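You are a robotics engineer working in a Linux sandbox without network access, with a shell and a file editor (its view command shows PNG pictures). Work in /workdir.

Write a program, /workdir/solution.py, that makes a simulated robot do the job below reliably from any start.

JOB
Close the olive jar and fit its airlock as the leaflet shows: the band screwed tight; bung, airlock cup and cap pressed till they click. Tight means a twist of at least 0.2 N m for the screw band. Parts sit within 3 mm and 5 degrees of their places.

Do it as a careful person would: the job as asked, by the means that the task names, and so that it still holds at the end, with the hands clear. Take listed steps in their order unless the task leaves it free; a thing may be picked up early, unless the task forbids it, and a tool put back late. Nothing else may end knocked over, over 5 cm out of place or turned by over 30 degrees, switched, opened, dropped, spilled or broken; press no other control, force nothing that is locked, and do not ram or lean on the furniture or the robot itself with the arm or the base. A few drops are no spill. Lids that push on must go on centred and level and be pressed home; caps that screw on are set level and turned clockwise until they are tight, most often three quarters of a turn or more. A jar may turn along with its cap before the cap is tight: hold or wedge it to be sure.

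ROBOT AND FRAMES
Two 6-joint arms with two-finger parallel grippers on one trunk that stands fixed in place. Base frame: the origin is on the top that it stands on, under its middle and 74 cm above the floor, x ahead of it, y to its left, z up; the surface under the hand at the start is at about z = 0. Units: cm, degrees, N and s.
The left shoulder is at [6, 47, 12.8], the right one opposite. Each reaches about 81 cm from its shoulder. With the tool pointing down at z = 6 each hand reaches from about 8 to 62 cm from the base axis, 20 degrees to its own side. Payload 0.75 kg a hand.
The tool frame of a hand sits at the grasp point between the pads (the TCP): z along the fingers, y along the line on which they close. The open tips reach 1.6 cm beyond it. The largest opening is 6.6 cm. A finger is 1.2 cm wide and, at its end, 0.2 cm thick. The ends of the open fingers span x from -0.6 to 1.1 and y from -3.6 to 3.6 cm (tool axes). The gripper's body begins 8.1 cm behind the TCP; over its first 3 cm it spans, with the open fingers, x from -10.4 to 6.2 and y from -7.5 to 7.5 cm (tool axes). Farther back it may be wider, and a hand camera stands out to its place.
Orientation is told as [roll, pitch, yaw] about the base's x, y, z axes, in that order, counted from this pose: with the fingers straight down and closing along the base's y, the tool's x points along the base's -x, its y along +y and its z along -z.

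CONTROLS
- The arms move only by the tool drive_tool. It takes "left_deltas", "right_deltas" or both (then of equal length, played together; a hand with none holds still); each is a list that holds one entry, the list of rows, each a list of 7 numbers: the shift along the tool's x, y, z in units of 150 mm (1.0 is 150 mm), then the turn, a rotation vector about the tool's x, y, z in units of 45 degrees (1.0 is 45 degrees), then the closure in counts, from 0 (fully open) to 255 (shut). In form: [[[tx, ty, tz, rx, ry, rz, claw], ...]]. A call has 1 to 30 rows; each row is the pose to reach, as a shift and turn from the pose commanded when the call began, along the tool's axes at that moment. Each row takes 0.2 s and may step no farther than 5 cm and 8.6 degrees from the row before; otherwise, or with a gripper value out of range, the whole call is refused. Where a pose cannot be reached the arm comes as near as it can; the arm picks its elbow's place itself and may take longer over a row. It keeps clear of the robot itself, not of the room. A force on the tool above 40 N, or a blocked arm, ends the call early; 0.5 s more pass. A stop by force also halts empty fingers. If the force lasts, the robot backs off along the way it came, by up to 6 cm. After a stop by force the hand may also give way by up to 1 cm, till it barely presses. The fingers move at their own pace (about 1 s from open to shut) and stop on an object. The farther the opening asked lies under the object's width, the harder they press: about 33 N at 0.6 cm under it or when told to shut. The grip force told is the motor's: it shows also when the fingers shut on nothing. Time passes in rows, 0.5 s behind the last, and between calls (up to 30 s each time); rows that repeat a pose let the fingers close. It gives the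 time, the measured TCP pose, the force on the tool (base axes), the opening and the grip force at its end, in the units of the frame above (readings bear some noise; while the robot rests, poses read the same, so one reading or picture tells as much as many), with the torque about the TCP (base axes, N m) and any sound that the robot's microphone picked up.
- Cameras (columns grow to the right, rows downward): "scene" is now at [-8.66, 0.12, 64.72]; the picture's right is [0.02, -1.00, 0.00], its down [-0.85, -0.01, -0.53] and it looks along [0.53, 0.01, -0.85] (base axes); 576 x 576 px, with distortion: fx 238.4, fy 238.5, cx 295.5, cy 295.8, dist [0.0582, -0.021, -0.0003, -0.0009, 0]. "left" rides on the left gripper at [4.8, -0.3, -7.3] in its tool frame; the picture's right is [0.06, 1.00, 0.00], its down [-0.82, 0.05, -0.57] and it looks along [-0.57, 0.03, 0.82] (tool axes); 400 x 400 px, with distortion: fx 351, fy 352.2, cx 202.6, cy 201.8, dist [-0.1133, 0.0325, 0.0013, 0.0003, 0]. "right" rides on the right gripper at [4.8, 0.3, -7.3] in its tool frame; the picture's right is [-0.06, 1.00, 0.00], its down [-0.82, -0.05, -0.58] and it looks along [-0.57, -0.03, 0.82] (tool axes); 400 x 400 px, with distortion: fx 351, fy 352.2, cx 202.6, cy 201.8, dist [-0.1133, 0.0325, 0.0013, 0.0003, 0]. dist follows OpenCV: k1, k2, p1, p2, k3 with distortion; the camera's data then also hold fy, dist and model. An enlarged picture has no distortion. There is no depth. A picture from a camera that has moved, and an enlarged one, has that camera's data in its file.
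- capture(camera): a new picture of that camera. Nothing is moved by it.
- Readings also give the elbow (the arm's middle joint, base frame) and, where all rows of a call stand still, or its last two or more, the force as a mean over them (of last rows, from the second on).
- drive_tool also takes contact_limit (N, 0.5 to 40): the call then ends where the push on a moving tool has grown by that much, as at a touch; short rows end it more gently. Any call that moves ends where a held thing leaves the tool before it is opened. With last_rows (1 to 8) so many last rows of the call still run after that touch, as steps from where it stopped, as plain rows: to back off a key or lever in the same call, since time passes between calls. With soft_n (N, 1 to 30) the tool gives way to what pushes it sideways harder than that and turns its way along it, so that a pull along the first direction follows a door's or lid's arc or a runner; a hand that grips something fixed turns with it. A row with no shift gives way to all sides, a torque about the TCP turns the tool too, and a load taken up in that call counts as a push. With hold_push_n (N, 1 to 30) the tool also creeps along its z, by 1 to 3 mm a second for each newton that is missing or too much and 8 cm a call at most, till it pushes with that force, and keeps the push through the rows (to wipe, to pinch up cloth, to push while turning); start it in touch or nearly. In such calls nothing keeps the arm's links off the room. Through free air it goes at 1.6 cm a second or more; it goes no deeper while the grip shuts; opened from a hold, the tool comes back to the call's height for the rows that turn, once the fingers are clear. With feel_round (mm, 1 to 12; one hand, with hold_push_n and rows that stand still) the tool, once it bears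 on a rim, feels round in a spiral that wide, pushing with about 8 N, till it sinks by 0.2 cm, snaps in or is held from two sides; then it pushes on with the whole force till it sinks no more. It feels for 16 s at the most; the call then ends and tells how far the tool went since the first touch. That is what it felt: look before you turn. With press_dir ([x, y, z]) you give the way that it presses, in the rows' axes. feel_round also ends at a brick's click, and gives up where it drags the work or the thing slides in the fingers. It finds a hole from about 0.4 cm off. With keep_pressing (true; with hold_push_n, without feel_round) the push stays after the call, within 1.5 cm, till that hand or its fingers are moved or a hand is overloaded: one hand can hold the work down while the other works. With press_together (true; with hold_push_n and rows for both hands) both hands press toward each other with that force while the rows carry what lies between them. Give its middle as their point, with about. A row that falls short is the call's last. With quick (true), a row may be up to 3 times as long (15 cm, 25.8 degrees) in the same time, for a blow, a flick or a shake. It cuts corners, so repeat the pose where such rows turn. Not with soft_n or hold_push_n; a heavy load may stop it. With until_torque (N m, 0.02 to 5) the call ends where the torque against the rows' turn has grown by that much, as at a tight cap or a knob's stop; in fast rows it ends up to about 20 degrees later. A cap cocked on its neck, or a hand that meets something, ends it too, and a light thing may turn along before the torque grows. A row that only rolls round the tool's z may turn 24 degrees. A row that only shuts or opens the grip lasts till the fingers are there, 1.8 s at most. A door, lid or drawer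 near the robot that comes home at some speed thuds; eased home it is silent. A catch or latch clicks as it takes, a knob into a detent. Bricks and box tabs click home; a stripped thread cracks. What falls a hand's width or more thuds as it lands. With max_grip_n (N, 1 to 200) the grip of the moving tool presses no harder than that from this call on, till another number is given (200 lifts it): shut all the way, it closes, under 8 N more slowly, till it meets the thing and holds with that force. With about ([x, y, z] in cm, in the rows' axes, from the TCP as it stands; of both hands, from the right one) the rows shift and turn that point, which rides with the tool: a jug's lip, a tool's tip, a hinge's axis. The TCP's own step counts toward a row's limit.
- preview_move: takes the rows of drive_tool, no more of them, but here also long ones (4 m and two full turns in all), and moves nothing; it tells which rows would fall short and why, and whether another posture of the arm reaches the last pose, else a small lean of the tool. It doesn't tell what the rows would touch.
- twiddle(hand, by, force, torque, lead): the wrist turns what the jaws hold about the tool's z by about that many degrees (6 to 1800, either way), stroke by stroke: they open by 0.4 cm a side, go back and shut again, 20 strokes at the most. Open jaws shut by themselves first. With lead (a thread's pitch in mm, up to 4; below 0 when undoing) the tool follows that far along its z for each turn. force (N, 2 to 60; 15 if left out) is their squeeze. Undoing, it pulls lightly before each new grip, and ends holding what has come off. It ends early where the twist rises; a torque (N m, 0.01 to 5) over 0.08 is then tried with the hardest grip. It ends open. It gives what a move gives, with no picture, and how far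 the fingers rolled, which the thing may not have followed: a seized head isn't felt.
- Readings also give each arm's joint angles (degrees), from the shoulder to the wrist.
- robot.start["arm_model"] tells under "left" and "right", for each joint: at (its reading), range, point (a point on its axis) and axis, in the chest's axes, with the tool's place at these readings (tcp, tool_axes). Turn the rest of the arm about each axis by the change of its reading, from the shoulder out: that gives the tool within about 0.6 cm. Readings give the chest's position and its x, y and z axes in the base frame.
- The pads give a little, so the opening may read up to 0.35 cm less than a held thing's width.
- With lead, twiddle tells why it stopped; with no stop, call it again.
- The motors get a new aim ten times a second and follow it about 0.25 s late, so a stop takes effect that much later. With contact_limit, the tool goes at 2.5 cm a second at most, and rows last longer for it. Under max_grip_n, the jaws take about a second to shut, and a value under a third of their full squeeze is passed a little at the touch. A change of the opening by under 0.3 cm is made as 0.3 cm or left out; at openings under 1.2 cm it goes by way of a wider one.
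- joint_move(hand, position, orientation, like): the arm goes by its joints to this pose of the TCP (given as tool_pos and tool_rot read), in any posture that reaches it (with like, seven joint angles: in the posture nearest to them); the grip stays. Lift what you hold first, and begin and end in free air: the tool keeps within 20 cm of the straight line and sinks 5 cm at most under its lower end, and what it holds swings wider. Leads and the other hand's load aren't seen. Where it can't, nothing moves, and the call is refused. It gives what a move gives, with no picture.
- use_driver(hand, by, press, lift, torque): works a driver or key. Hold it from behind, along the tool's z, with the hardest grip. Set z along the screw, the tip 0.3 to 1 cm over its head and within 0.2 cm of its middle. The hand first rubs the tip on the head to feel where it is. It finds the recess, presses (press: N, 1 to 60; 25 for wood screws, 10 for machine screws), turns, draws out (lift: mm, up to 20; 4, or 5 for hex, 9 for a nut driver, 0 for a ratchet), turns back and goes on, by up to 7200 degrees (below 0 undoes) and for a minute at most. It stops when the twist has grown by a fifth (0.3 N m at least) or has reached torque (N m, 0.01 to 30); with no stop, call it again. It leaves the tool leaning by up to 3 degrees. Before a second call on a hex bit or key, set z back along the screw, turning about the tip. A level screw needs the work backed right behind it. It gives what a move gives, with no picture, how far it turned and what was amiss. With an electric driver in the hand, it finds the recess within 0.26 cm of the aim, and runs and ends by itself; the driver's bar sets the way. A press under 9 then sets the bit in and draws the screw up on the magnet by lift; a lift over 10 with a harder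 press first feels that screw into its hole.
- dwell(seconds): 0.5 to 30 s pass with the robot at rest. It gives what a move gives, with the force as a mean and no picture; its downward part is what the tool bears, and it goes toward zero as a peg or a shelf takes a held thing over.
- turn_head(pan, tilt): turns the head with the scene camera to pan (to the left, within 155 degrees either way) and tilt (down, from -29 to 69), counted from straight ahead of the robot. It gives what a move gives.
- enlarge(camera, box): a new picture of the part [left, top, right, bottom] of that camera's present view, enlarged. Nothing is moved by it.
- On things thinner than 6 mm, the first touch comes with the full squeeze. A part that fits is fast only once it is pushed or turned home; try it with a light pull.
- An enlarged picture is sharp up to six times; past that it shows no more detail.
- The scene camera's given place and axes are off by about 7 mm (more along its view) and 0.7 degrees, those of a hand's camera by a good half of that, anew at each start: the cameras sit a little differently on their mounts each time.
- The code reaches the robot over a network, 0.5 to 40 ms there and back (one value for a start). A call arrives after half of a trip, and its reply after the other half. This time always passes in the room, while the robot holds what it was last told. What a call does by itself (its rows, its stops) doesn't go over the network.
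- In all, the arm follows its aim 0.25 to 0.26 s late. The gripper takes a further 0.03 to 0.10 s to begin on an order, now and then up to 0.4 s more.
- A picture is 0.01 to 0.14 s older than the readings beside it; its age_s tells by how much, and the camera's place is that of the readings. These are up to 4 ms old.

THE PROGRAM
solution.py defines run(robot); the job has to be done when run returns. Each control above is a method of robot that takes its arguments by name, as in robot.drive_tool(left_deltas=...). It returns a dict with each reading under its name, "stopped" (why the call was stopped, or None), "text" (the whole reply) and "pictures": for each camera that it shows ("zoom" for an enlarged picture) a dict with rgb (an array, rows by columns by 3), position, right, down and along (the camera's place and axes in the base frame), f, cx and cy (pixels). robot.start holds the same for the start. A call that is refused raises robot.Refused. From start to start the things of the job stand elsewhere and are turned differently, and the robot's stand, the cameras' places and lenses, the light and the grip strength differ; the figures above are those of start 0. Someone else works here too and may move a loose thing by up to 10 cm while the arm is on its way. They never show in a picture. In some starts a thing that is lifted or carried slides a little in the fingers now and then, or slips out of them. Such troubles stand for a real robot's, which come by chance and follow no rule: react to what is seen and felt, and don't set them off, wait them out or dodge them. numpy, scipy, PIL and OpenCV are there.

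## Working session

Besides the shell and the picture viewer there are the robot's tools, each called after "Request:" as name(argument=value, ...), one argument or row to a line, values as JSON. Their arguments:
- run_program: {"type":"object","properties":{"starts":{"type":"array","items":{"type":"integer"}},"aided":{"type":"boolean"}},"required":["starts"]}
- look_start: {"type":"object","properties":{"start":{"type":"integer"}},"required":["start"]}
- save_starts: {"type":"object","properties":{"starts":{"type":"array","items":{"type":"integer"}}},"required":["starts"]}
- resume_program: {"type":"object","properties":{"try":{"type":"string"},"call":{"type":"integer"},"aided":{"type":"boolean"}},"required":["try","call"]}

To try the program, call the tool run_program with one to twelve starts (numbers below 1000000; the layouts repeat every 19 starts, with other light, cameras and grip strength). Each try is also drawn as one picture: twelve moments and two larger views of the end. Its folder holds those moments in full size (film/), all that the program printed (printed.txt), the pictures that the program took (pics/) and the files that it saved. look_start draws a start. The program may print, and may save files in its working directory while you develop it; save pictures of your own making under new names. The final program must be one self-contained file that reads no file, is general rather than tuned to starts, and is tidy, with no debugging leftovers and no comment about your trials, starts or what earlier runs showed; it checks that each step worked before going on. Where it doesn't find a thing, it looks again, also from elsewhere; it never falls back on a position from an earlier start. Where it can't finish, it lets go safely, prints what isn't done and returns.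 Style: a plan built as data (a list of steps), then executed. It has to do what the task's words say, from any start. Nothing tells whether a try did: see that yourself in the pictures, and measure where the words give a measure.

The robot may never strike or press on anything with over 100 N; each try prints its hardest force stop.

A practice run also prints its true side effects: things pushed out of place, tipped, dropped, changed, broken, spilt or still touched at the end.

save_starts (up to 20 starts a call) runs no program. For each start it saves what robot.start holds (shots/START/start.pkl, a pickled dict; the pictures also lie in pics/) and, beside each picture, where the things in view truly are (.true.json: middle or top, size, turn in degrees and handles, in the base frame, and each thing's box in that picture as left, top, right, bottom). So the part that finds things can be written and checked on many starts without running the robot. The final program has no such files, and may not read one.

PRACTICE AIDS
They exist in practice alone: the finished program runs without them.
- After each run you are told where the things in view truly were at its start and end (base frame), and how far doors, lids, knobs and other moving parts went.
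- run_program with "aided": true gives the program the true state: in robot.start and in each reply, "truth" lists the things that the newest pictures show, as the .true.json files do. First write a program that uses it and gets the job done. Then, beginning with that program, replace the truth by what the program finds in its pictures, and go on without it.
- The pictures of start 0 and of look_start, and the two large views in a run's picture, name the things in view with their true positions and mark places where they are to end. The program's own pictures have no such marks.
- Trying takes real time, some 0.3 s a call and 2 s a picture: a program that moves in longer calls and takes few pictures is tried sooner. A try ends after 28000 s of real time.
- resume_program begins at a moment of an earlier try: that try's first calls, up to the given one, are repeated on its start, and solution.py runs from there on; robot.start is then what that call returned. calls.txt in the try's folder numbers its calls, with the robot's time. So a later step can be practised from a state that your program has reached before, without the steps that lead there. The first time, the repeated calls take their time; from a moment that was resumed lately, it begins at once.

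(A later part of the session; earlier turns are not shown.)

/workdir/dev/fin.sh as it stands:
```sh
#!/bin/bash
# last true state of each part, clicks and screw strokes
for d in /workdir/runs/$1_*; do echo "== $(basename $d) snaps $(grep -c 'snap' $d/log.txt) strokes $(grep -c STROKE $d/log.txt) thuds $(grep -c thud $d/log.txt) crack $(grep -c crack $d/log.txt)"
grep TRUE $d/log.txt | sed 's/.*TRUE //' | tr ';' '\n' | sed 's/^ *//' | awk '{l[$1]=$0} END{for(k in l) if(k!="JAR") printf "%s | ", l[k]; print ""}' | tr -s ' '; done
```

```bash
cd /workdir && dev/fin.sh 054; head -30 runs/054_start63/log.txt; ls runs/054_start63/pics | head -20
```

```text
== 054_start51 snaps 3 strokes 8 thuds 0 crack 0
bung [ 0.1 0. 18.4] tilt 0 | cap [ 0.1 0.1 24.7] tilt 0 | weight [ 0.1 -0.1 14.4] tilt 0 | lid [ 0.1 0. 17.2] tilt 0 | cup [ 0.1 0. 21.4] tilt 0 | band [ 0. 0. 16.2] tilt 0 yaw -100.0 | seal [ 0.1 0.1 16.3] tilt 0 | float [ 0.1 0.1 22.1] tilt 0 | 
== 054_start62 snaps 3 strokes 7 thuds 1 crack 0
bung [-0.1 0. 18.4] tilt 0 | cap [-0.1 -0.1 24.7] tilt 0 | weight [ 0. -0.2 14.4] tilt 0 | lid [-0.1 0. 17.2] tilt 0 | cup [-0.1 0. 21.4] tilt 0 | band [ 0. 0. 16.2] tilt 0 yaw 142.0 | seal [ 0. 0.2 16.3] tilt 0 | float [ 0. 0.1 22.1] tilt 0 | 
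== 054_start63 snaps 0 strokes 0 thuds 0 crack 0

== 054_start64 snaps 3 strokes 8 thuds 0 crack 0
bung [ 0.1 0. 18.2] tilt 0 | cap [ 0. 0. 24.5] tilt 0 | weight [-0.1 0. 14.4] tilt 0 | lid [ 0.1 0. 17. ] tilt 0 | cup [ 0.1 0. 21.2] tilt 0 | band [ 0. 0. 16.1] tilt 0 yaw 49.0 | seal [ 0.1 0. 16.4] tilt 0 | float [ 0.1 -0.1 21.9] tilt 0 | 
== 054_start65 snaps 3 strokes 7 thuds 0 crack 0
bung [-0.1 0. 18.4] tilt 0 | cap [-0.1 0. 24.7] tilt 0 | weight [-0.2 -0.1 14.4] tilt 0 | lid [-0.1 0. 17.2] tilt 0 | cup [-0.1 0. 21.4] tilt 0 | band [ 0. 0. 16.2] tilt 0 yaw 140.0 | seal [ 0. 0. 16.3] tilt 0 | float [ 0. 0.2 22.1] tilt 0 | 
== 054_start66 snaps 3 strokes 7 thuds 0 crack 0
bung [ 0. -0.1 18.4] tilt 0 | cap [-0.1 0. 24.7] tilt 0 | weight [-0.1 0. 14.4] tilt 0 | lid [ 0. -0.1 17.2] tilt 0 | cup [ 0. -0.1 21.4] tilt 0 | band [ 0. 0. 16.2] tilt 0 yaw -5.0 | seal [ 0. -0.1 16.3] tilt 0 | float [ 0. -0.2 22.1] tilt 0 | 
== 054_start67 snaps 3 strokes 7 thuds 0 crack 0
bung [ 0. -0.1 18.4] tilt 0 | cap [ 0.1 0. 24.7] tilt 0 | weight [ 0.1 0. 14.4] tilt 0 | lid [ 0. -0.1 17.2] tilt 0 | cup [ 0.1 0. 21.4] tilt 0 | band [ 0. 0. 16.2] tilt 0 yaw -87.0 | seal [ 0. -0.1 16.3] tilt 0 | float [ 0. 0.1 22.1] tilt 0 | 
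== 054_start70 snaps 3 strokes 8 thuds 0 crack 0
bung [-0.1 -0.1 18.4] tilt 0 | cap [-0.1 -0.2 24.7] tilt 0 | weight [-0.1 -0.1 14.4] tilt 0 | lid [-0.1 -0.1 17.2] tilt 0 | cup [-0.1 -0.1 21.4] tilt 0 | band [ 0. 0. 16.2] tilt 0 yaw -43.0 | seal [ 0. -0.1 16.3] tilt 0 | float [ 0.1 -0.2 22.1] tilt 0 | 
== 054_start76 snaps 3 strokes 7 thuds 0 crack 0
bung [ 0.1 0.1 18.4] tilt 0 | cap [ 0.1 0.1 24.7] tilt 0 | weight [ 0. 0.2 14.4] tilt 0 | lid [ 0.1 0.1 17.2] tilt 0 | cup [ 0.1 0.1 21.4] tilt 0 | band [ 0. 0. 16.2] tilt 0 yaw 80.0 | seal [ 0.1 -0.1 16.3] tilt 0 | float [ 0.2 0.2 22.1] tilt 0 | 
== 054_start83 snaps 3 strokes 7 thuds 0 crack 0
bung [ 0. 0.1 18.4] tilt 0 | cap [ 0. 0.1 24.7] tilt 0 | weight [ 0.1 -0.1 14.4] tilt 0 | lid [ 0. 0.1 17.2] tilt 0 | cup [ 0. 0.1 21.4] tilt 0 | band [ 0. 0. 16.2] tilt 0 yaw 120.0 | seal [ 0. 0.1 16.3] tilt 0 | float [ 0.1 0. 22.1] tilt 0 | 
== 054_start89 snaps 3 strokes 8 thuds 0 crack 0
bung [-0.1 -0.1 18.4] tilt 0 | cap [-0.1 -0.1 24.7] tilt 0 | weight [-0.1 -0.2 14.4] tilt 0 | lid [-0.1 -0.1 17.2] tilt 0 | cup [-0.1 -0.1 21.4] tilt 0 | band [ 0. 0. 16.2] tilt 0 yaw -102.0 | seal [ 0. -0.1 16.3] tilt 0 | float [ 0. -0.2 22.1] tilt 0 | 
== 054_start95 snaps 3 strokes 8 thuds 0 crack 0
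bung [-0.1 0.2 18.4] tilt 0 | cap [-0.1 0.2 24.7] tilt 0 | weight [-0.1 0.3 14.4] tilt 0 | lid [-0.1 0.2 17.2] tilt 0 | cup [-0.1 0.2 21.4] tilt 0 | band [ 0. 0. 16.2] tilt 0 yaw -28.0 | seal [ 0. 0. 16.4] tilt 1 | float [ 0. 0.2 22.1] tilt 0 | 
[0 0] start_afresh 0
[3 6]    TRUE JAR [23.5, 3.2, 8.3, -113.0, 0]
[13 20] TROUBLE the jar is not to be seen
[13 20] start_afresh 0
[25 37] TROUBLE the jar is not to be seen
[25 37] start_afresh 0
[37 54] TROUBLE the jar is not to be seen
[37 54] start_afresh 0
[49 70] TROUBLE the jar is not to be seen
[49 70] start_afresh 0
[61 87] TROUBLE the jar is not to be seen
[61 87] start_afresh 0
[73 104] TROUBLE the jar is not to be seen
[73 104] start_afresh 0
[85 120] TROUBLE the jar is not to be seen
[85 120] start_afresh 0
[97 137] TROUBLE the jar is not to be seen
[97 137] start_afresh 0
[109 154] TROUBLE the jar is not to be seen
[109 154] start_afresh 0
[121 171] TROUBLE the jar is not to be seen
[121 171] start_afresh 0
[133 187] TROUBLE the jar is not to be seen
[133 187] start_afresh 0
[145 204] TROUBLE the jar is not to be seen
[145 204] start_afresh 0
[157 220] TROUBLE the jar is not to be seen
[157 220] start_afresh 0
[169 237] TROUBLE the jar is not to be seen
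[169 237] start_afresh 0
000_left.json
000_left.png
000_right.json
000_right.png
000_scene.json
000_scene.png
004_scene.json
004_scene.png
005_zoom.json
005_zoom.png
006_zoom.json
006_zoom.png
007_zoom.json
007_zoom.png
009_left.json
009_left.png
012_left.json
012_left.png
016_right.json
016_right.png
```

```bash
cd /workdir && cat src/d_chart.py; sed -n 262,355p src/h_job.py
```

```text
# ---------------------------------------------------------------- finding things on the table

CELL = 0.25
TABLE = np.stack(np.meshgrid(np.arange(-14, 68, CELL), np.arange(-66, 66, CELL), 0.0, indexing="ij"), -1)[:, :, 0]
LEAFLET_WIDTH, LEAFLET_DEPTH, LEAFLET_HEIGHT = 42.0, 19.5, 27.0


def reshaped(mask, operation, radius):
    kernel = cv2.getStructuringElement(cv2.MORPH_ELLIPSE, (2 * int(radius / CELL) + 1,) * 2)
    return cv2.morphologyEx(mask.astype(np.uint8), operation, kernel) > 0


def patches(mask, least, most=np.inf):
    """The connected patches of a mask whose area lies in that range, the largest first."""
    labels = cv2.connectedComponents(mask.astype(np.uint8))[1]
    areas = np.bincount(labels.ravel()) * CELL ** 2
    return [labels == k for k in np.argsort(-areas) if k and least < areas[k] < most]


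class Chart:
    """The table top as one view shows it; bulk is what is neither wood nor small enough to be a part."""

    def __init__(self, view):
        self.view = view
        pixels = view.project(TABLE).astype(np.float32)
        self.seen = view.inside(pixels, 2) & ((TABLE - view.eye) @ view.axes[:, 2] > 5.0)
        self.logs = cv2.remap(view.logs(1.0), pixels, None, cv2.INTER_LINEAR)
        self.red, self.blue = np.moveaxis(self.logs[..., ::2] - self.logs[..., 1:2] - view.white[:2], -1, 0)
        self.light = self.logs[..., 0] - view.white[2]
        wood = self.seen & (np.abs(self.red) < 0.16) & (np.abs(self.blue) < 0.18) & (self.light > -0.5)
        self.wood = np.any(patches(reshaped(wood, cv2.MORPH_OPEN, 0.5), 60.0) + [np.zeros_like(wood)], axis=0)
        self.bulk = reshaped(~self.wood, cv2.MORPH_OPEN, 4.0)

    def lifted(self, point, height):
        """Where the view's ray to a point has that height."""
        eye = self.view.eye
        return eye + (point - eye) * (height - eye[2]) / (point[2] - eye[2])

    def resting(self, name, slant, azimuth, point):
        """The part resting on the table with its middle in the direction of a point."""
        body = Body(((name, 0.0),), SHAPES[name].foot_height(slant) * UP, slanted(slant, azimuth))
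        return body.moved(self.lifted(point, body.middle[2]) - body.middle)

    def identify(self, name, patch):
        """The attitude and place in which the part explains a patch best; its support tells how well."""
        point, near = TABLE[patch].mean(0), reshaped(patch, cv2.MORPH_DILATE, 3.0) & self.seen
        view = self.view.around(spread(self.lifted(point, 1.5)[None], 7.5))

        def overlap(body):
            covered = body.cast(view.eye, unit(TABLE[near] - view.eye))[1] >= 0
            return (covered & patch[near]).sum() / (covered | patch[near]).sum()

        found, close = [], view.eye[2] < 25.0
        for slant in SHAPES[name].rests:
            lying = bool(slant % 180)
            guesses = [self.resting(name, slant, azimuth, point) for azimuth in range(0, 360, 30 if lying else 360)]
            for guess in sorted(guesses, key=overlap, reverse=True)[:12 if close else 4]:
                if overlap(guess) > 0.3 and not any(body.support > 0.85 and body.detail > 0.55 for body in found):
                    body = fit(view, guess, 1.2, 1.0, 10.0 if lying else 3.0 if close else 1.0)
                    found.append(replace(self.resting(name, slant, bearing(body.axis), body.middle), detail=body.detail,
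                                         support=(body.support + overlap(body)) / 2 - 0.06 * guess.upset))
        return max(found, key=lambda body: body.credit, default=None)

    def parts(self, names, room):
        """All that may be one of the named parts, leaving out the jar's neck and what is on it."""
        free = ~self.bulk
        for height in np.linspace(14.5, room.stack_top, 10):
            middle = self.lifted(room.things["jar"].at(height), 0.0)
            free &= np.linalg.norm(TABLE - middle, axis=2) > 2.6 * self.view.eye[2] / (self.view.eye[2] - height)
        found = []
        for name in names:
            like = (self.view.likeness(self.logs, SHAPES[name].tint) > 0.5) & free
            like = reshaped(like, cv2.MORPH_CLOSE, 0.5)
            found += [self.identify(name, patch) for patch in patches(like, 3.0, 60.0)[:3]]
        return [body for body in found if body and body.support > 0.68 and room.plausible(body)]

    def jars(self, known):
        """All that may be the jar: the outline of its glass round a patch of dark olives or a known place."""
        olives = self.seen & (self.light < -0.55) & (np.abs(self.blue) < 0.25) & (np.abs(self.red + 0.13) < 0.17)
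        olives = reshaped(reshaped(olives, cv2.MORPH_CLOSE, 1.0), cv2.MORPH_OPEN, 3.0)
        places = [flat(self.lifted(TABLE[patch].mean(0), 9.0)) for patch in patches(olives, 50.0, 400.0)
                  if self.seen[reshaped(patch, cv2.MORPH_DILATE, 2.0)].all() and np.median(self.red[patch]) < -0.05]
        found = []
        for place in places + known:
            guess = Body((("glass", 0.0),), place)
            if self.view.inside(self.view.project(guess.hull())).mean() > 0.9:
                glass = fit(self.view.around(spread(guess.hull(), 5.0)), guess, 3.5, 1.5, 0.1)
                found.append(Body((("jar", 0.0),), flat(self.lifted(glass.at(16.5), 16.5)), support=glass.support))
        return [jar for jar in found if jar.support > 0.55]

    def holder(self):
        """The wooden block, told by its dark hole, as a column."""
        for patch in patches(self.seen & (self.light < -0.6), 0.3, 3.0):
            ring = reshaped(patch, cv2.MORPH_DILATE, 1.75) & ~reshaped(patch, cv2.MORPH_DILATE, 0.75)
            if self.wood[ring].mean() > 0.85 and np.median(self.red[ring]) > 0.03:
                return [(*self.lifted(TABLE[patch].mean(0), 2.2)[:2], 4.6, 2.2)]
        return []

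    def leaflet(self):
        """The tent of white card behind its front edge, as columns."""
        paper = self.bulk & self.seen & (self.blue > 0.12) & (self.light > -0.35)
        for patch in patches(reshaped(reshaped(paper, cv2.MORPH_CLOSE, 2.0), cv2.MORPH_OPEN, 3.0), 100.0)[:1]:
            hull = cv2.approxPolyDP(cv2.convexHull(np.float32(TABLE[patch][:, :2])), 1.0, True)[:, 0]
            corners = np.column_stack([hull, np.zeros(len(hull))])
            sides = np.roll(corners, -1, 0) - corners
            front = np.argmax((np.cross(UP, sides) * unit(flat(corners - self.view.eye))).sum(1))
            middle, along = corners[front] + sides[front] / 2, unit(sides[front])
            half = max(LEAFLET_WIDTH - np.linalg.norm(sides[front]) / 2 - 3.0, LEAFLET_WIDTH / 2)
            return [(*(middle + a * along + share * LEAFLET_DEPTH * np.cross(UP, along))[:2], 1.5,
                     LEAFLET_HEIGHT * min(1.15 - abs(2 * share - 1), 1.0))
                    for a in np.linspace(-half, half, 20) for share in np.linspace(0.05, 0.95, 7)]
        return []


def sorted_out(candidates):
    """The best candidate for each part, no two of them in one place."""
    things = {}
    for body in sorted(candidates, key=lambda body: -body.support):
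        if all(np.linalg.norm(body.middle - other.middle) > 2.5 for other in things.values()):
            things.setdefault(body.name, body)
    return things
        elif body.loose and seen.detail < 0.5:
            flipped = fit(view, seen.moved(0.0, turn((180.0, 0.0, 0.0))), 1.5, 1.0, 4.0)
            seen = flipped if flipped.credit > seen.credit + 0.1 else seen
        if not body.loose and seen.support < 0.75:
            guesses = [seen.moved(step) for step in spread(np.zeros(3), 0.8)]
            seen = max([seen] + [fit(view, guess, 1.5, 1.0, 5.0) for guess in guesses], key=lambda found: found.credit)
        if body.loose and (seen.support < 0.75 or seen.detail < 0.5):
            charted = Chart(hand.view()).parts([body.name], self.room)
            sightings = [(seen, view)] + [self.sight(hand, other, 1.5, 4.0) for other in charted]
            seen = max(sightings, key=lambda s: s[0].credit + fill(s[1], s[0]) + 0.1 * (s[0] is seen))[0]
        return confirmed(seen, 0.55)

    def hover(self, hand, body, pose_over, within):
        """Look and move until the hand waits at its pose over the body; gives the body as last seen."""
        for reach in (1.2, 0.6, 0.6, 0.6):
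            hand.settle(*pose_over(body), within / 2)
            body = confirmed(self.sight(hand, body, reach, 1.0)[0])
            if sideways(pose_over(body)[0] - hand.pos) < within:
                break
        return body

    def gauge(self, hand, part):
        """The part as it is on the jar, how far that is from its seat and how far from upright.

        What it sits on is measured in the same picture, if that shows well; a part that then seems to be
        under its seat is nearer to the camera than it seems."""
        body, stack = hand.held or self.seat(part), self.stack(*part.sits_on)
        view = hand.view(np.vstack([spread(body.hull(), 0.8 if hand.load else 1.5), spread(stack.hull(), 0.5)]))
        if hand.load:
            body = hand.refit_load(view, [stack])
        else:
            raised = body.moved((part.entry - part.seat) * UP)
            guesses = [body, raised] + [raised.moved(0.0, turn(20.0 * heading(a))) for a in range(0, 360, 90)]
            body = best_fit(view, guesses, 0.8, 12.0, [stack])
            body.support *= fill(view, body, [stack]) > 0.4
        seen = fit(view, stack, 0.5, 0.3, 0.5, [body])
        if seen.support > 0.7 and fill(view, seen, [body]) > 0.7:
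            stack, ray = seen, body.middle - view.eye
            body = body.moved(ray * max(stack.at(part.seat)[2] - body.pos[2], 0.0) / min(ray[2], -1.0))
        return body, body.pos - stack.at(part.seat), angle(body.axis, stack.axis)

    def come_over(self, part):
        """Have an empty hand look down on a part's place on the jar from close by."""
        hand = min(self.hands, key=lambda near: np.linalg.norm(near.pos - self.jar.at(part.top)))
        if hand.axes[2, 2] < -0.8 and np.linalg.norm(hand.pos - self.jar.at(part.top)) < 10.0:
            hand.stroke(*hand.pose)
            return hand
        hand = self.nearest(self.jar.pos)[0]
        self.jar.pos, height = self.sightings.get(hand, self.jar.pos), max(part.top, self.room.stack_top)
        axes = hand.reaching(self.jar.at(height + 8.0), tool_axes(bearing(self.jar.pos - hand.shoulder), 15.0))[1]
        self.travel(hand, hand.reaching(self.jar.at(height), axes, IN_VIEW))
        for reach in (2.5, 0.8):
            seen, view = self.sight(hand, self.stack(*part.sits_on, part.name), reach, 0.05)
            if seen.support < 0.6:
                stacks = (self.stack(*part.sits_on, part.name, proud=0.9), self.stack(*part.sits_on))
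                raised, bare = (fit(view, stack, reach, 1.0, 0.05) for stack in stacks)
                seen = max(seen, raised, bare, key=lambda stack: stack.support - 0.15 * (stack is bare))
            self.note_jar(hand, confirmed(seen, 0.25))
            if reach > 1.0:
                hand.settle(self.jar.at(height + 4.0), axes, 0.3)
        return hand

    def in_place(self, part):
        """Whether the part is where it belongs; if it lies askew on the jar, the room is told so."""
        body, miss, slant = self.gauge(self.come_over(part), part)
        if body.support > 0.5:
            if miss[2] < part.proud and sideways(miss) < part.astray and slant < part.askew:
                self.offsets[part.name] = flat(miss)
                return True
            self.room.things.setdefault(part.name, body)
        return False

    # -- handling a part

    def take(self, hand, part, axes):
        """Pick the part up and give it as it lay; gives None if it lies otherwise than was thought."""
        body = self.room.things[part.name]
        rise = body.hull()[:, 2].max() - body.at(part.pinch)[2] + part.bite + 0.7
        hand.claw = 255.0 * (1 - part.gape(body) / FULL_OPENING)
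        looks = [hand.reaching(body.at(part.pinch), axes, far * IN_VIEW + (rise - 1.5) * UP) for far in (1, 0.7, 0.4)]
        self.travel(hand, max(looks, key=lambda pose: min(self.room.clearance(hand, pose), SAFE)))
        usual = body.loose and not body.upset
        for reach in (None, 1.0, 0.6, 0.6, 0.6):
            before = body
            body = self.sight(hand, body, reach, reach if usual else 5.0)[0] if reach else self.recognise(hand, body)
            if angle(body.axis, before.axis) > 25.0 or sideways(body.middle - before.middle) > 3.0:
                rest = min(SHAPES[part.name].rests, key=lambda slant: abs(slant - body.slant))
                self.room.things[part.name] = resting(body, rest) if body.loose else body
                return None
            self.room.things[part.name] = body = hand.level(confirmed(body)) if usual else confirmed(body)
            if sideways(body.axis) > 0.5:
                axes = turn((bearing(body.axis) - bearing(before.axis)) * UP) @ axes
            goal = part.pose(body, axes)[0]
            if reach and sideways(goal - hand.pos) < 0.13 and np.linalg.norm(turn_vector(axes @ hand.axes.T)) < 2.0:
```

```bash
cd /workdir && cat src/b_parts.py src/c_vision.py
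```

```text
# ---------------------------------------------------------------- the parts

@dataclass(frozen=True)
class Shape:
    """A part as it looks."""
    profile: tuple              # closed and counter-clockwise, as (radius, height)
    tint: tuple                 # logs against the table: red over green, blue over green, least brightness
    rests: tuple = (0,)         # slants of its axis with which it can rest on a level top, the usual one first
    ovals: tuple = (0.0,)       # shares of its width by which it may give in a grip

    @property
    def radius(self):
        return max(r for r, _ in self.profile)

    @property
    def height(self):
        return max(z for _, z in self.profile)

    def foot_height(self, slant):
        """How high its foot is when it touches a level top at that slant."""
        return max(r * np.sin(np.radians(slant)) - z * np.cos(np.radians(slant)) for r, z in self.profile)


SHAPES = {
    "glass": Shape(((0, 0), (5.3, 0), (5.75, 0.5), (5.75, 11.3), (4.9, 12.9), (2.6, 14.2), (2.6, 16.5), (0, 16.5)),
                   (-0.13, 0.1, -1.6)),
    "jar": Shape(((2.27, 16.49), (2.6, 16.49), (2.6, 16.5), (2.27, 16.5)), (-0.13, 0.33, -0.35)),
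    "weight": Shape(((0, 0), (1.95, 0), (2.1, 0.15), (2.1, 0.9), (0.7, 0.9), (0.7, 1.7), (0.9, 1.86), (0.9, 2.5),
                     (0.75, 2.65), (0, 2.65)),
                    (-0.42, 0.76, -1.6), (0, 127, 180)),
    "seal": Shape(((1.88, 0), (2.08, 0), (2.18, 0.1), (2.18, 0.6), (2.6, 0.6), (2.6, 0.8), (1.88, 0.8)),
                  (0.55, -0.55, -1.6), (0, 180)),
    "lid": Shape(((0.95, 0), (1.7, 0), (1.82, 0.12), (1.82, 0.6), (2.6, 0.6), (2.6, 0.78), (1.29, 0.78), (1.29, 2.2),
                  (1.05, 2.2), (0.95, 2.1)),
                 (-0.13, 0.28, -1.6), (0, 133, 180)),
    "band": Shape(((2.72, 0), (3.0, 0), (3.0, 1.68), (2.88, 1.8), (2.2, 1.8), (2.2, 1.61), (2.72, 1.61)),
                  (0.18, -0.8, -1.6), (0, 90, 180)),
    "bung": Shape(((0.48, 0), (0.8, 0), (0.92, 0.2), (0.92, 1.2), (1.4, 1.2), (1.4, 2.5), (1.3, 2.6), (0.615, 2.6),
                   (0.48, 2.465)),
                  (1.05, 0.0, -1.6), (0, 64, 90, 180), (0.0, 0.07, 0.14, 0.2)),
    "cup": Shape(((0, 0), (0.32, 0), (0.44, 0.12), (0.44, 1.8), (1.72, 1.8), (1.8, 1.88), (1.8, 7.02), (1.67, 7.02),
                  (1.61, 6.96), (1.61, 2.0), (0, 2.0)),
                 (-0.21, 0.35, -1.6), (90, 180)),
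    "float": Shape(((0.945, 0), (1.1, 0), (1.1, 3.27), (0.97, 3.4), (0, 3.4), (0, 3.2), (0.945, 3.2)),
                   (0.01, -0.98, -1.6), (0, 90, 180)),
    "cap": Shape(((1.85, 0), (2.09, 0), (2.09, 1.13), (2.02, 1.2), (0, 1.2), (0, 1.0), (1.85, 1.0)),
                 (-0.98, -0.45, -1.6), (0, 90, 180)),
}

# ---------------------------------------------------------------- vision

class View:
    """A picture with its camera; white is the table's log colour as this camera sees it."""

    def __init__(self, picture, white=(0.18, -0.38, 5.4)):
        self.rgb = np.asarray(picture["rgb"])
        self.eye = np.array(picture["position"], float)
        u, _, v = np.linalg.svd(np.column_stack([picture[k] for k in ("right", "down", "along")]))
        self.axes = u @ v
        self.focal = np.array([picture["f"], picture.get("fy", picture["f"])], float)
        self.centre = np.array([picture["cx"], picture["cy"]], float)
        self.lens = np.array(picture.get("dist", np.zeros(5)), float)
        self.size = np.array(self.rgb.shape[1::-1])
        self.white = np.array(white)
        self.fingers = []

    def project(self, points):
        local = (np.asarray(points, float) - self.eye) @ self.axes
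        xy = local[..., :2] / np.maximum(local[..., 2:], 0.1)
        x, y = xy[..., 0], xy[..., 1]
        k1, k2, p1, p2, _ = self.lens
        r2 = np.minimum(x * x + y * y, 3.0)
        gain = 1 + k1 * r2 + k2 * r2 * r2
        bent = np.stack([x * gain + 2 * p1 * x * y + p2 * (r2 + 2 * x * x),
                         y * gain + 2 * p2 * x * y + p1 * (r2 + 2 * y * y)], -1)
        return bent * self.focal + self.centre

    def rays(self, pixels):
        xy = (np.asarray(pixels, float).reshape(-1, 1, 2) - self.centre) / self.focal
        xy = cv2.undistortPoints(xy, np.eye(3), self.lens).reshape(-1, 2)
        return unit(np.column_stack([xy, np.ones(len(xy))]) @ self.axes.T)

    def on_level(self, pixels, height):
        rays = self.rays(pixels)
        return self.eye + rays * ((height - self.eye[2]) / np.minimum(rays[:, 2:], -1e-3))

    def scale(self, point):
        """Pixels to the cm at a point."""
        return self.focal[0] / max((point - self.eye) @ self.axes[:, 2], 0.1)

    def inside(self, pixels, margin=0.0):
        return np.all((pixels >= margin) & (pixels <= self.size - 1 - margin), axis=-1)

    def around(self, points):
        """The piece of the view that holds the points."""
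        pixels = np.clip(self.project(points), 0, self.size - 1).astype(int)
        low, high = np.maximum(pixels.min(0) - 8, 0), pixels.max(0) + 8
        piece = copy(self)
        piece.rgb, piece.centre = self.rgb[low[1]:high[1], low[0]:high[0]], self.centre - low
        piece.size = np.array(piece.rgb.shape[1::-1])
        piece.fingers = [(*plane, outline - np.float32(low)) for *plane, outline in self.fingers]
        return piece

    def logs(self, blur):
        return np.log(cv2.GaussianBlur(self.rgb.astype(np.float32), (0, 0), blur) + 6.0)

    def likeness(self, logs, tint):
        """How much each pixel looks like a tint (None: like the black fingers), from 0 to 1."""
        if tint is None:
            return 1.0 - ramp(logs.max(-1), 4.45, 5.0)
        chroma = logs[..., ::2] - logs[..., 1:2] - self.white[:2]
        strength, way = np.hypot(*tint[:2]), unit(tint[:2])
        along, across = chroma @ way / strength, chroma @ (way[1], -way[0])
        width = 0.06 + 0.2 * strength * np.maximum(along, 1.0)
        return (ramp(along, 0.25, 0.6) * (1 - ramp(along, 2.0, 2.6)) * np.exp(-(across / width) ** 4 / 2)
                * ramp(logs.max(-1) - self.white[2], tint[2] - 0.4, tint[2]))

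    def behind_fingers(self, points):
        hidden = np.zeros(len(points), bool)
        for normal, offset, outline in self.fingers:
            pixels = self.project(points)
            covered = [cv2.pointPolygonTest(outline, (float(u), float(v)), True) > -4 for u, v in pixels]
            hidden |= np.array(covered, bool) & (points @ normal > offset)
        return hidden


@dataclass
class Edges:
    """Samples along a model's visible edges; side tells on which side of the picture's normal a tint lies."""
    points: np.ndarray
    tangents: np.ndarray
    tints: list
    side: np.ndarray

    def keep(self, mask):
        return Edges(self.points[mask], self.tangents[mask], self.tints, self.side[:, mask])

    def in_picture(self, view):
        pixels = view.project(self.points)
        along = unit(view.project(self.points + 0.01 * self.tangents) - pixels)
        return pixels, np.column_stack([along[:, 1], -along[:, 0]])


@dataclass
class Body:
    """Parts stacked on one axis, as (name, height of its foot), and where they stand.

    Support is the share of its outline that a picture has shown, detail that of the creases within it."""
    parts: tuple
    pos: np.ndarray
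    axis: np.ndarray = field(default_factory=UP.copy)
    support: float = 0.0
    detail: float = 0.0
    squash: np.ndarray = field(default_factory=np.eye(3).copy)

    def at(self, height):
        return self.pos + height * self.axis

    @property
    def span(self):
        heights = [z + foot for name, foot in self.parts for _, z in SHAPES[name].profile]
        return min(heights), max(heights)

    @property
    def middle(self):
        return self.at(np.mean(self.span))

    @property
    def radius(self):
        return max(SHAPES[name].radius for name, _ in self.parts)

    @property
    def slant(self):
        return angle(UP, self.axis)

    @property
    def name(self):
        return self.parts[-1][0]

    @property
    def upset(self):
        """Whether it lies otherwise than usual."""
        return abs(self.slant - SHAPES[self.parts[0][0]].rests[0]) > 20.0

    @property
    def loose(self):
        """Whether it is down on the table rather than on the jar."""
        return self.pos[2] < 8.0

    @property
    def credit(self):
        """How well it matched the picture; the outline alone may not tell which way up it is."""
        return self.support + 0.6 * self.detail

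    def frame(self):
        return turn(swing(UP, self.axis)) if self.axis[2] > -0.999 else np.diag([1.0, -1.0, -1.0])

    def moved(self, shift=0.0, rotation=np.eye(3), about=None):
        about = self.middle if about is None else about
        return replace(self, pos=about + rotation @ (self.pos - about) + shift, axis=rotation @ self.axis,
                       squash=rotation @ self.squash @ rotation.T)

    def moved_to(self, spot):
        return self.moved(flat(spot - self.middle))

    def hull(self):
        ring = np.array([heading(a) for a in range(0, 360, 30)]) @ self.frame().T * self.radius
        return np.vstack([ring + self.at(z) for z in self.span])

    def faces(self):
        """Rows of r, z, dr, dz and the part's number, one for each cone or ring of the surface."""
        rows = []
        for number, (name, foot) in enumerate(self.parts):
            corners = np.array(SHAPES[name].profile, float) + (0, foot)
            steps = np.roll(corners, -1, 0) - corners
            rows += [(*c, *s, number) for c, s in zip(corners, steps) if c[0] + abs(s[0]) > 0]
        return np.array(rows)

    def cast(self, eye, rays):
        """Distance to the first hit of each ray, and the number of the part hit (-1: none)."""
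        inverse = np.linalg.inv(self.squash @ self.frame())
        o, d = inverse @ (eye - self.pos), rays @ inverse.T
        r, z, dr, dz, number = self.faces().T
        dx, dy, dh = d[:, :1], d[:, 1:2], d[:, 2:]
        level = np.abs(dz) < 1e-6
        slope = dr / np.where(level, 1.0, dz)
        r0, r1 = r + slope * (o[2] - z), slope * dh
        a, b, c = dx * dx + dy * dy - r1 * r1, o[0] * dx + o[1] * dy - r0 * r1, o[0] ** 2 + o[1] ** 2 - r0 * r0
        with np.errstate(all="ignore"):
            root = np.sqrt(b * b - a * c)
            t = np.where(level, (z - o[2]) / dh, np.array([(-b - root) / a, (-b + root) / a]))
            share = np.where(level, (np.hypot(o[0] + t * dx, o[1] + t * dy) - r) / dr, (o[2] + t * dh - z) / dz)
            t = np.where((share >= 0) & (share <= 1) & (t > 0), t, np.inf).min(0)
        nearest = t.min(1)
        return nearest, np.where(np.isfinite(nearest), number[t.argmin(1)], -1)

    def edges(self, view, others=(), margin=3):
        """Creases and contours that the view shows."""
        frame, scale = self.squash @ self.frame(), view.scale(self.middle)
        eye = np.linalg.solve(frame, view.eye - self.pos)
        pitch = max(0.05 * self.radius, 1.5 / scale)
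        points, tangents = [], []
        faces = self.faces()
        for r, z, dr, dz, _ in faces:
            if r > 0:
                a = np.linspace(0, 2 * np.pi, int(2 * np.pi * r / pitch) + 6, endpoint=False)
                points.append(np.column_stack([r * np.cos(a), r * np.sin(a), np.full(len(a), z)]))
                tangents.append(np.column_stack([-np.sin(a), np.cos(a), 0 * a]))
            cosine = (r + dr / dz * (eye[2] - z)) / max(np.hypot(*eye[:2]), 1e-6) if abs(dz) > 1e-6 else 2.0
            count = int(np.hypot(dr, dz) / pitch)
            if abs(cosine) < 1 and count:
                share = (np.arange(count)[:, None] + 0.5) / count
                for sign in (1, -1):
                    out = heading(bearing(eye) + sign * np.degrees(np.arccos(cosine)))
                    points.append((r + share * dr) * out + (z + share * dz) * UP)
                    tangents.append(np.tile(unit(dr * out + dz * UP), (count, 1)))
        points, tangents = np.vstack(points) @ frame.T + self.pos, np.vstack(tangents) @ frame.T
        distance = np.linalg.norm(points - view.eye, axis=1)
        across = unit(np.cross(tangents, points - view.eye)) * 0.004
        seen = np.maximum(*(self.cast(view.eye, unit(points + s * across - view.eye))[0] for s in (1, -1)))
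        keep = (seen > distance - 0.05) & view.inside(view.project(points), margin)
        points, tangents, across, distance = points[keep], tangents[keep], across[keep] * 15, distance[keep]
        keep = ~view.behind_fingers(points)
        for other in others:
            for s in (1, -1):
                keep &= other.cast(view.eye, unit(points + s * across - view.eye))[0] > distance
        edges = Edges(points[keep], tangents[keep], [SHAPES[name].tint for name, _ in self.parts],
                      np.zeros((len(self.parts), keep.sum())))
        if keep.any():
            pixels, normals = edges.in_picture(view)
            for s in (1, -1):
                hit = self.cast(view.eye, view.rays(pixels + s * normals * 0.05 * scale))[1]
                edges.side += s * (hit == np.arange(len(self.parts))[:, None])
        return edges


@dataclass
class Fingers:
    """The outline of the two open finger ends, as a model to be fitted like a body."""
    pos: np.ndarray
    axes: np.ndarray
    opening: float
    support: float = 0.0
    detail: float = 0.0
    radius: float = 1.5

    @property
    def middle(self):
        return self.pos + FINGER_TIP * self.axes[:, 2]

    def moved(self, shift=0.0, rotation=np.eye(3)):
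        return replace(self, pos=self.middle + rotation @ (self.pos - self.middle) + shift, axes=rotation @ self.axes)

    def corner(self, side, x, outer, back):
        """A point on a finger's long edge, so far back from the tip."""
        y = self.opening / 2 + outer * (0.2 + 0.27 * back)
        return self.pos + self.axes @ (x * (0.5 + 0.21 * back), side * y, FINGER_TIP - back)

    def edges(self, view, others=(), margin=3):
        points, tangents = [], []
        for side in (1, -1):
            outline = [self.corner(side, *c) for c in ((1, 1, 2), (1, 1, 0), (1, 0, 0), (-1, 0, 0), (-1, 0, 2.5))]
            for a, b in zip(outline, outline[1:]):
                count = int(np.linalg.norm(b - a) / 0.06)
                points.append(a + (b - a) * (np.arange(count)[:, None] + 0.5) / count)
                tangents.append(np.tile(side * unit(b - a), (count, 1)))
        edges = Edges(np.vstack(points), np.vstack(tangents), [None], np.ones((1, sum(map(len, points)))))
        return edges.keep(view.inside(view.project(edges.points), margin))

    def shadows(self, view):
        """For each finger: the half space behind its inner face, and its outline in the view."""
        result = []
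        for side in (1, -1):
            corners = [self.corner(side, x, outer, back) for x in (1, -1) for outer in (0, 1) for back in (0, 5)]
            normal = side * self.axes[:, 1]
            outline = cv2.convexHull(view.project(np.array(corners)).astype(np.float32))
            result.append((normal, self.pos @ normal + self.opening / 2 - 0.1, outline))
        return result


FINGER_TIP = 1.6


def search(view, model, reach, rise, others=()):
    """Slide the model by up to reach, and about rise in height, to where tints and edges agree best."""
    scale = view.scale(model.middle)
    edges = model.edges(view, margin=-reach * scale)
    if len(edges.points) < 10:
        return model
    shrink = min(1.0, 22.0 / (scale * min(model.radius, 2.0)))
    logs = cv2.resize(view.logs(0.5 / shrink), None, fx=shrink, fy=shrink, interpolation=cv2.INTER_LINEAR)
    free = np.ones(logs.shape[:2], np.uint8)
    for other in others:
        rays = view.rays((np.argwhere(free < 2)[:, ::-1] + 0.5) / shrink - 0.5)
        free &= (other.cast(view.eye, rays)[1] < 0).reshape(free.shape)
    free = cv2.erode(free, np.ones((5, 5), np.uint8), borderValue=0)
    span = int(reach * scale * shrink) + 2
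    pad = 2 * span + 2

    def window(image, pixel):
        u, v = np.clip(np.round(pixel).astype(int) + pad - span, 0, np.array(image.shape[::-1]) - 2 * span - 1)
        return image[v:v + 2 * span + 1, u:u + 2 * span + 1]

    gx, gy = (cv2.Sobel(logs, cv2.CV_32F, *order, scale=1.0) for order in ((1, 0), (0, 1)))
    slopes = [np.pad(free * (np.tanh(np.linalg.norm(gx * np.cos(a) + gy * np.sin(a), axis=2))
                             - 0.7 * np.tanh(np.linalg.norm(gy * np.cos(a) - gx * np.sin(a), axis=2))), pad)
              for a in np.arange(8) * np.pi / 8]
    tints = [np.pad(view.likeness(logs, tint), pad) for tint in edges.tints]
    free = np.pad(free, pad)
    ray = model.middle - view.eye
    down, right = np.mgrid[-span:span + 1, -span:span + 1] / (scale * shrink)
    depth = np.hypot(rise, 0.7 * reach)
    best, found = -np.inf, model
    count = int(depth / np.linalg.norm(ray) / 0.03) + 1
    for farther in np.linspace(-depth, depth, 2 * count + 1):
        pixels, normals = replace(edges, points=edges.points + farther * unit(ray)).in_picture(view)
        pixels = (pixels + 0.5) * shrink - 0.5
        way = np.round(np.arctan2(normals[:, 1], normals[:, 0]) / np.pi * 8).astype(int) % 8
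        score, seen = np.zeros((2, *down.shape))
        for i, pixel in enumerate(pixels):
            score += 0.6 * window(slopes[way[i]], pixel)
            seen += window(free, pixel)
            for tint, side in zip(tints, edges.side[:, i]):
                if side:
                    step = 1.5 * side * normals[i]
                    score += (window(tint, pixel + step) - window(tint, pixel - step)) * window(free, pixel)
        higher = right * view.axes[2, 0] + down * view.axes[2, 1] + farther * unit(ray)[2]
        score /= 0.75 * seen + 0.25 * len(pixels)
        score -= 0.04 * ((right ** 2 + down ** 2) / reach ** 2 + (farther / depth) ** 2 + (higher / rise) ** 2)
        v, u = np.unravel_index(score.argmax(), score.shape)
        if score[v, u] > best:
            best = score[v, u]
            pixel = view.project(model.middle) + np.array([u - span, v - span]) / shrink
            found = model.moved(view.eye + view.rays(pixel)[0] * (np.linalg.norm(ray) + farther) - model.middle)
    return found


def nearest_edges(view, logs, edges, width):
    """For each sample: the offset along its normal to the best edge, and how far to trust it."""
    pixels, normals = edges.in_picture(view)
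    steps = np.arange(-2 * width - 2.5, 2 * width + 2.6, 0.5)
    grid = pixels[:, None] + steps[:, None] * normals[:, None]
    strip = np.stack([map_coordinates(logs[..., c], (grid[..., 1], grid[..., 0]), order=1, mode="nearest")
                      for c in range(3)], -1)
    contrast = np.linalg.norm(strip[:, 4:] - strip[:, :-4], axis=2)
    slope = np.linalg.norm(np.exp(strip[:, 4:]) - np.exp(strip[:, :-4]), axis=2)
    strength = contrast / (contrast + 0.15)
    for tint, side in zip(edges.tints, edges.side):
        like = view.likeness(strip, tint)
        like = np.pad(like, ((0, 0), (4, 4)), mode="edge")
        strength += 0.7 * np.maximum(side[:, None] * (like[:, 12:] - like[:, :-12]), 0) * ramp(contrast, 0.03, 0.1)
    peak = np.zeros_like(slope, bool)
    peak[:, 1:-1] = (slope[:, 1:-1] >= slope[:, :-2]) & (slope[:, 1:-1] > slope[:, 2:])
    steps = steps[2:-2]
    merit = peak * strength * np.exp(-0.5 * (steps / width) ** 2)
    rows, best = np.arange(len(pixels)), np.clip(merit.argmax(1), 1, len(steps) - 2)
    before, here, after = (slope[rows, best + k] for k in (-1, 0, 1))
    offset = steps[best] + np.clip(0.25 * (before - after) / np.minimum(before - 2 * here + after, -1e-9), -0.5, 0.5)
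    return offset, np.minimum(strength[rows, best], 1.0) * peak[rows, best] * ramp(contrast[rows, best], 0.03, 0.08)


def refine(view, model, lean, others=(), within=1.0):
    """Fit the model to the picture's edges: its place within about so many cm, its axis within about lean degrees."""
    fine = np.clip(view.scale(model.middle) / 45.0, 0.7, 1.6)
    coarse = max(view.scale(model.middle) * min(model.radius, 2.0) / 14.0, 1.5 * fine)
    prior = np.diag(np.r_[np.ones(3) * within, [lean] * 3] ** -2.0)
    total, logs = np.zeros(6), view.logs(0.8 * fine)
    for width in np.r_[np.geomspace(coarse, 1.2 * fine, 7), [1.2 * fine] * 2]:
        edges = model.edges(view, others)
        if len(edges.points) < 10:
            return replace(model, support=0.0, detail=0.0)
        offset, trust = nearest_edges(view, logs, edges, width)
        pixels, normals = edges.in_picture(view)
        pull = np.column_stack([((view.project(edges.points + 0.01 * e) - pixels) * normals).sum(1) / 0.01
                                for e in np.eye(3)])
        jacobian = np.column_stack([pull, np.radians(np.cross(edges.points - model.middle, pull))])
        step = np.zeros(6)
        for _ in range(5):
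            weight = trust / (1 + ((offset - jacobian @ step) / (0.6 * width)) ** 2) / (2 * fine) ** 2
            step = np.linalg.solve(jacobian.T * weight @ jacobian + prior, jacobian.T * weight @ offset - prior @ total)
        total += step
        model = model.moved(step[:3], turn(step[3:]))
    outline, near = np.abs(edges.side).max(0) > 0, np.abs(offset) < 1.5 * fine
    whole = np.abs(model.edges(view, margin=-1000).side).max(0).sum()
    support = ramp(trust, 0.2, 0.6)[near & outline].sum() / max(outline.sum(), 0.25 * whole, 1)
    detail = ramp(trust, 0.15, 0.4)[near & ~outline].sum() / max((~outline).sum(), 10)
    return replace(model, support=float(support), detail=float(detail))


def fit(view, model, reach, rise, lean, others=()):
    guesses = (model, search(view, model, reach, rise, others))
    return max((refine(view, guess, lean, others, min(reach / 2, 1.0)) for guess in guesses), key=lambda m: m.support)


def best_fit(view, guesses, reach, lean, others=()):
    """The first guess's fit if it is a good one, else the best of them all."""
    best = fit(view, guesses[0], reach, 0.7 * reach, 3.0, others)
    most = best.support + 0.08
    for guess in guesses:
        if most > 0.88:
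            break
        body = fit(view, guess, 1.5, 1.0, lean, others)
        if body.support > most and fill(view, body, others) > 0.5:
            best, most = body, body.support
    return best


def off_thread(view, rim, lean, others):
    """The jar's rim, given a fit that may have caught on the thread under it, which looks much the same."""
    ray, level = unit(rim.middle - view.eye), rim.moved(0.0, turn(swing(rim.axis, UP)))
    guesses = [level.moved(higher * unit(UP - ray[2] * ray) + farther * ray)
               for higher in (0.2, 0.45) for farther in (-0.4, 0.3)]
    return max([rim] + [refine(view, guess, lean, others, 0.5) for guess in guesses],
               key=lambda body: body.support + fill(view, body, others) + 0.05 * (body is rim))


def fill(view, body, others=()):
    """How much of the top part's visible face has its tint."""
    corners = np.clip(view.project(body.hull()), 0, view.size - 1)
    pixels = np.stack(np.meshgrid(*np.linspace(corners.min(0), corners.max(0), 40).T), -1).reshape(-1, 2)
    rays = view.rays(pixels)
    distance, number = body.cast(view.eye, rays)
    seen = number == len(body.parts) - 1
    for other in others:
        seen &= other.cast(view.eye, rays)[0] > distance
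    seen[seen] = ~view.behind_fingers(view.eye + rays[seen] * distance[seen, None])
    u, v = np.round(pixels[seen]).astype(int).T
    return float(view.likeness(view.logs(1.5)[v, u], SHAPES[body.name].tint).sum() / max(seen.sum(), 10))


def table_white(view):
    """Log colour of the wooden top, which fills most of the bright part of the view."""
    logs = view.logs(1.5)[::4, ::4].reshape(-1, 3)
    grid = np.stack(np.meshgrid(*(np.arange(0, n, 4) for n in view.size)), -1).reshape(-1, 2)
    spots = view.on_level(grid, 0.0)
    top = (spots[:, 0] > 0) & (spots[:, 0] < 55) & (np.abs(spots[:, 1]) < 50) & (logs[:, 0] > 4.6)
    colour = np.column_stack([logs[:, ::2] - logs[:, 1:2], logs[:, 0]])
    top &= colour[:, 1] < -0.2
    return np.median(colour[top], axis=0) if top.sum() > 200 else view.white
```

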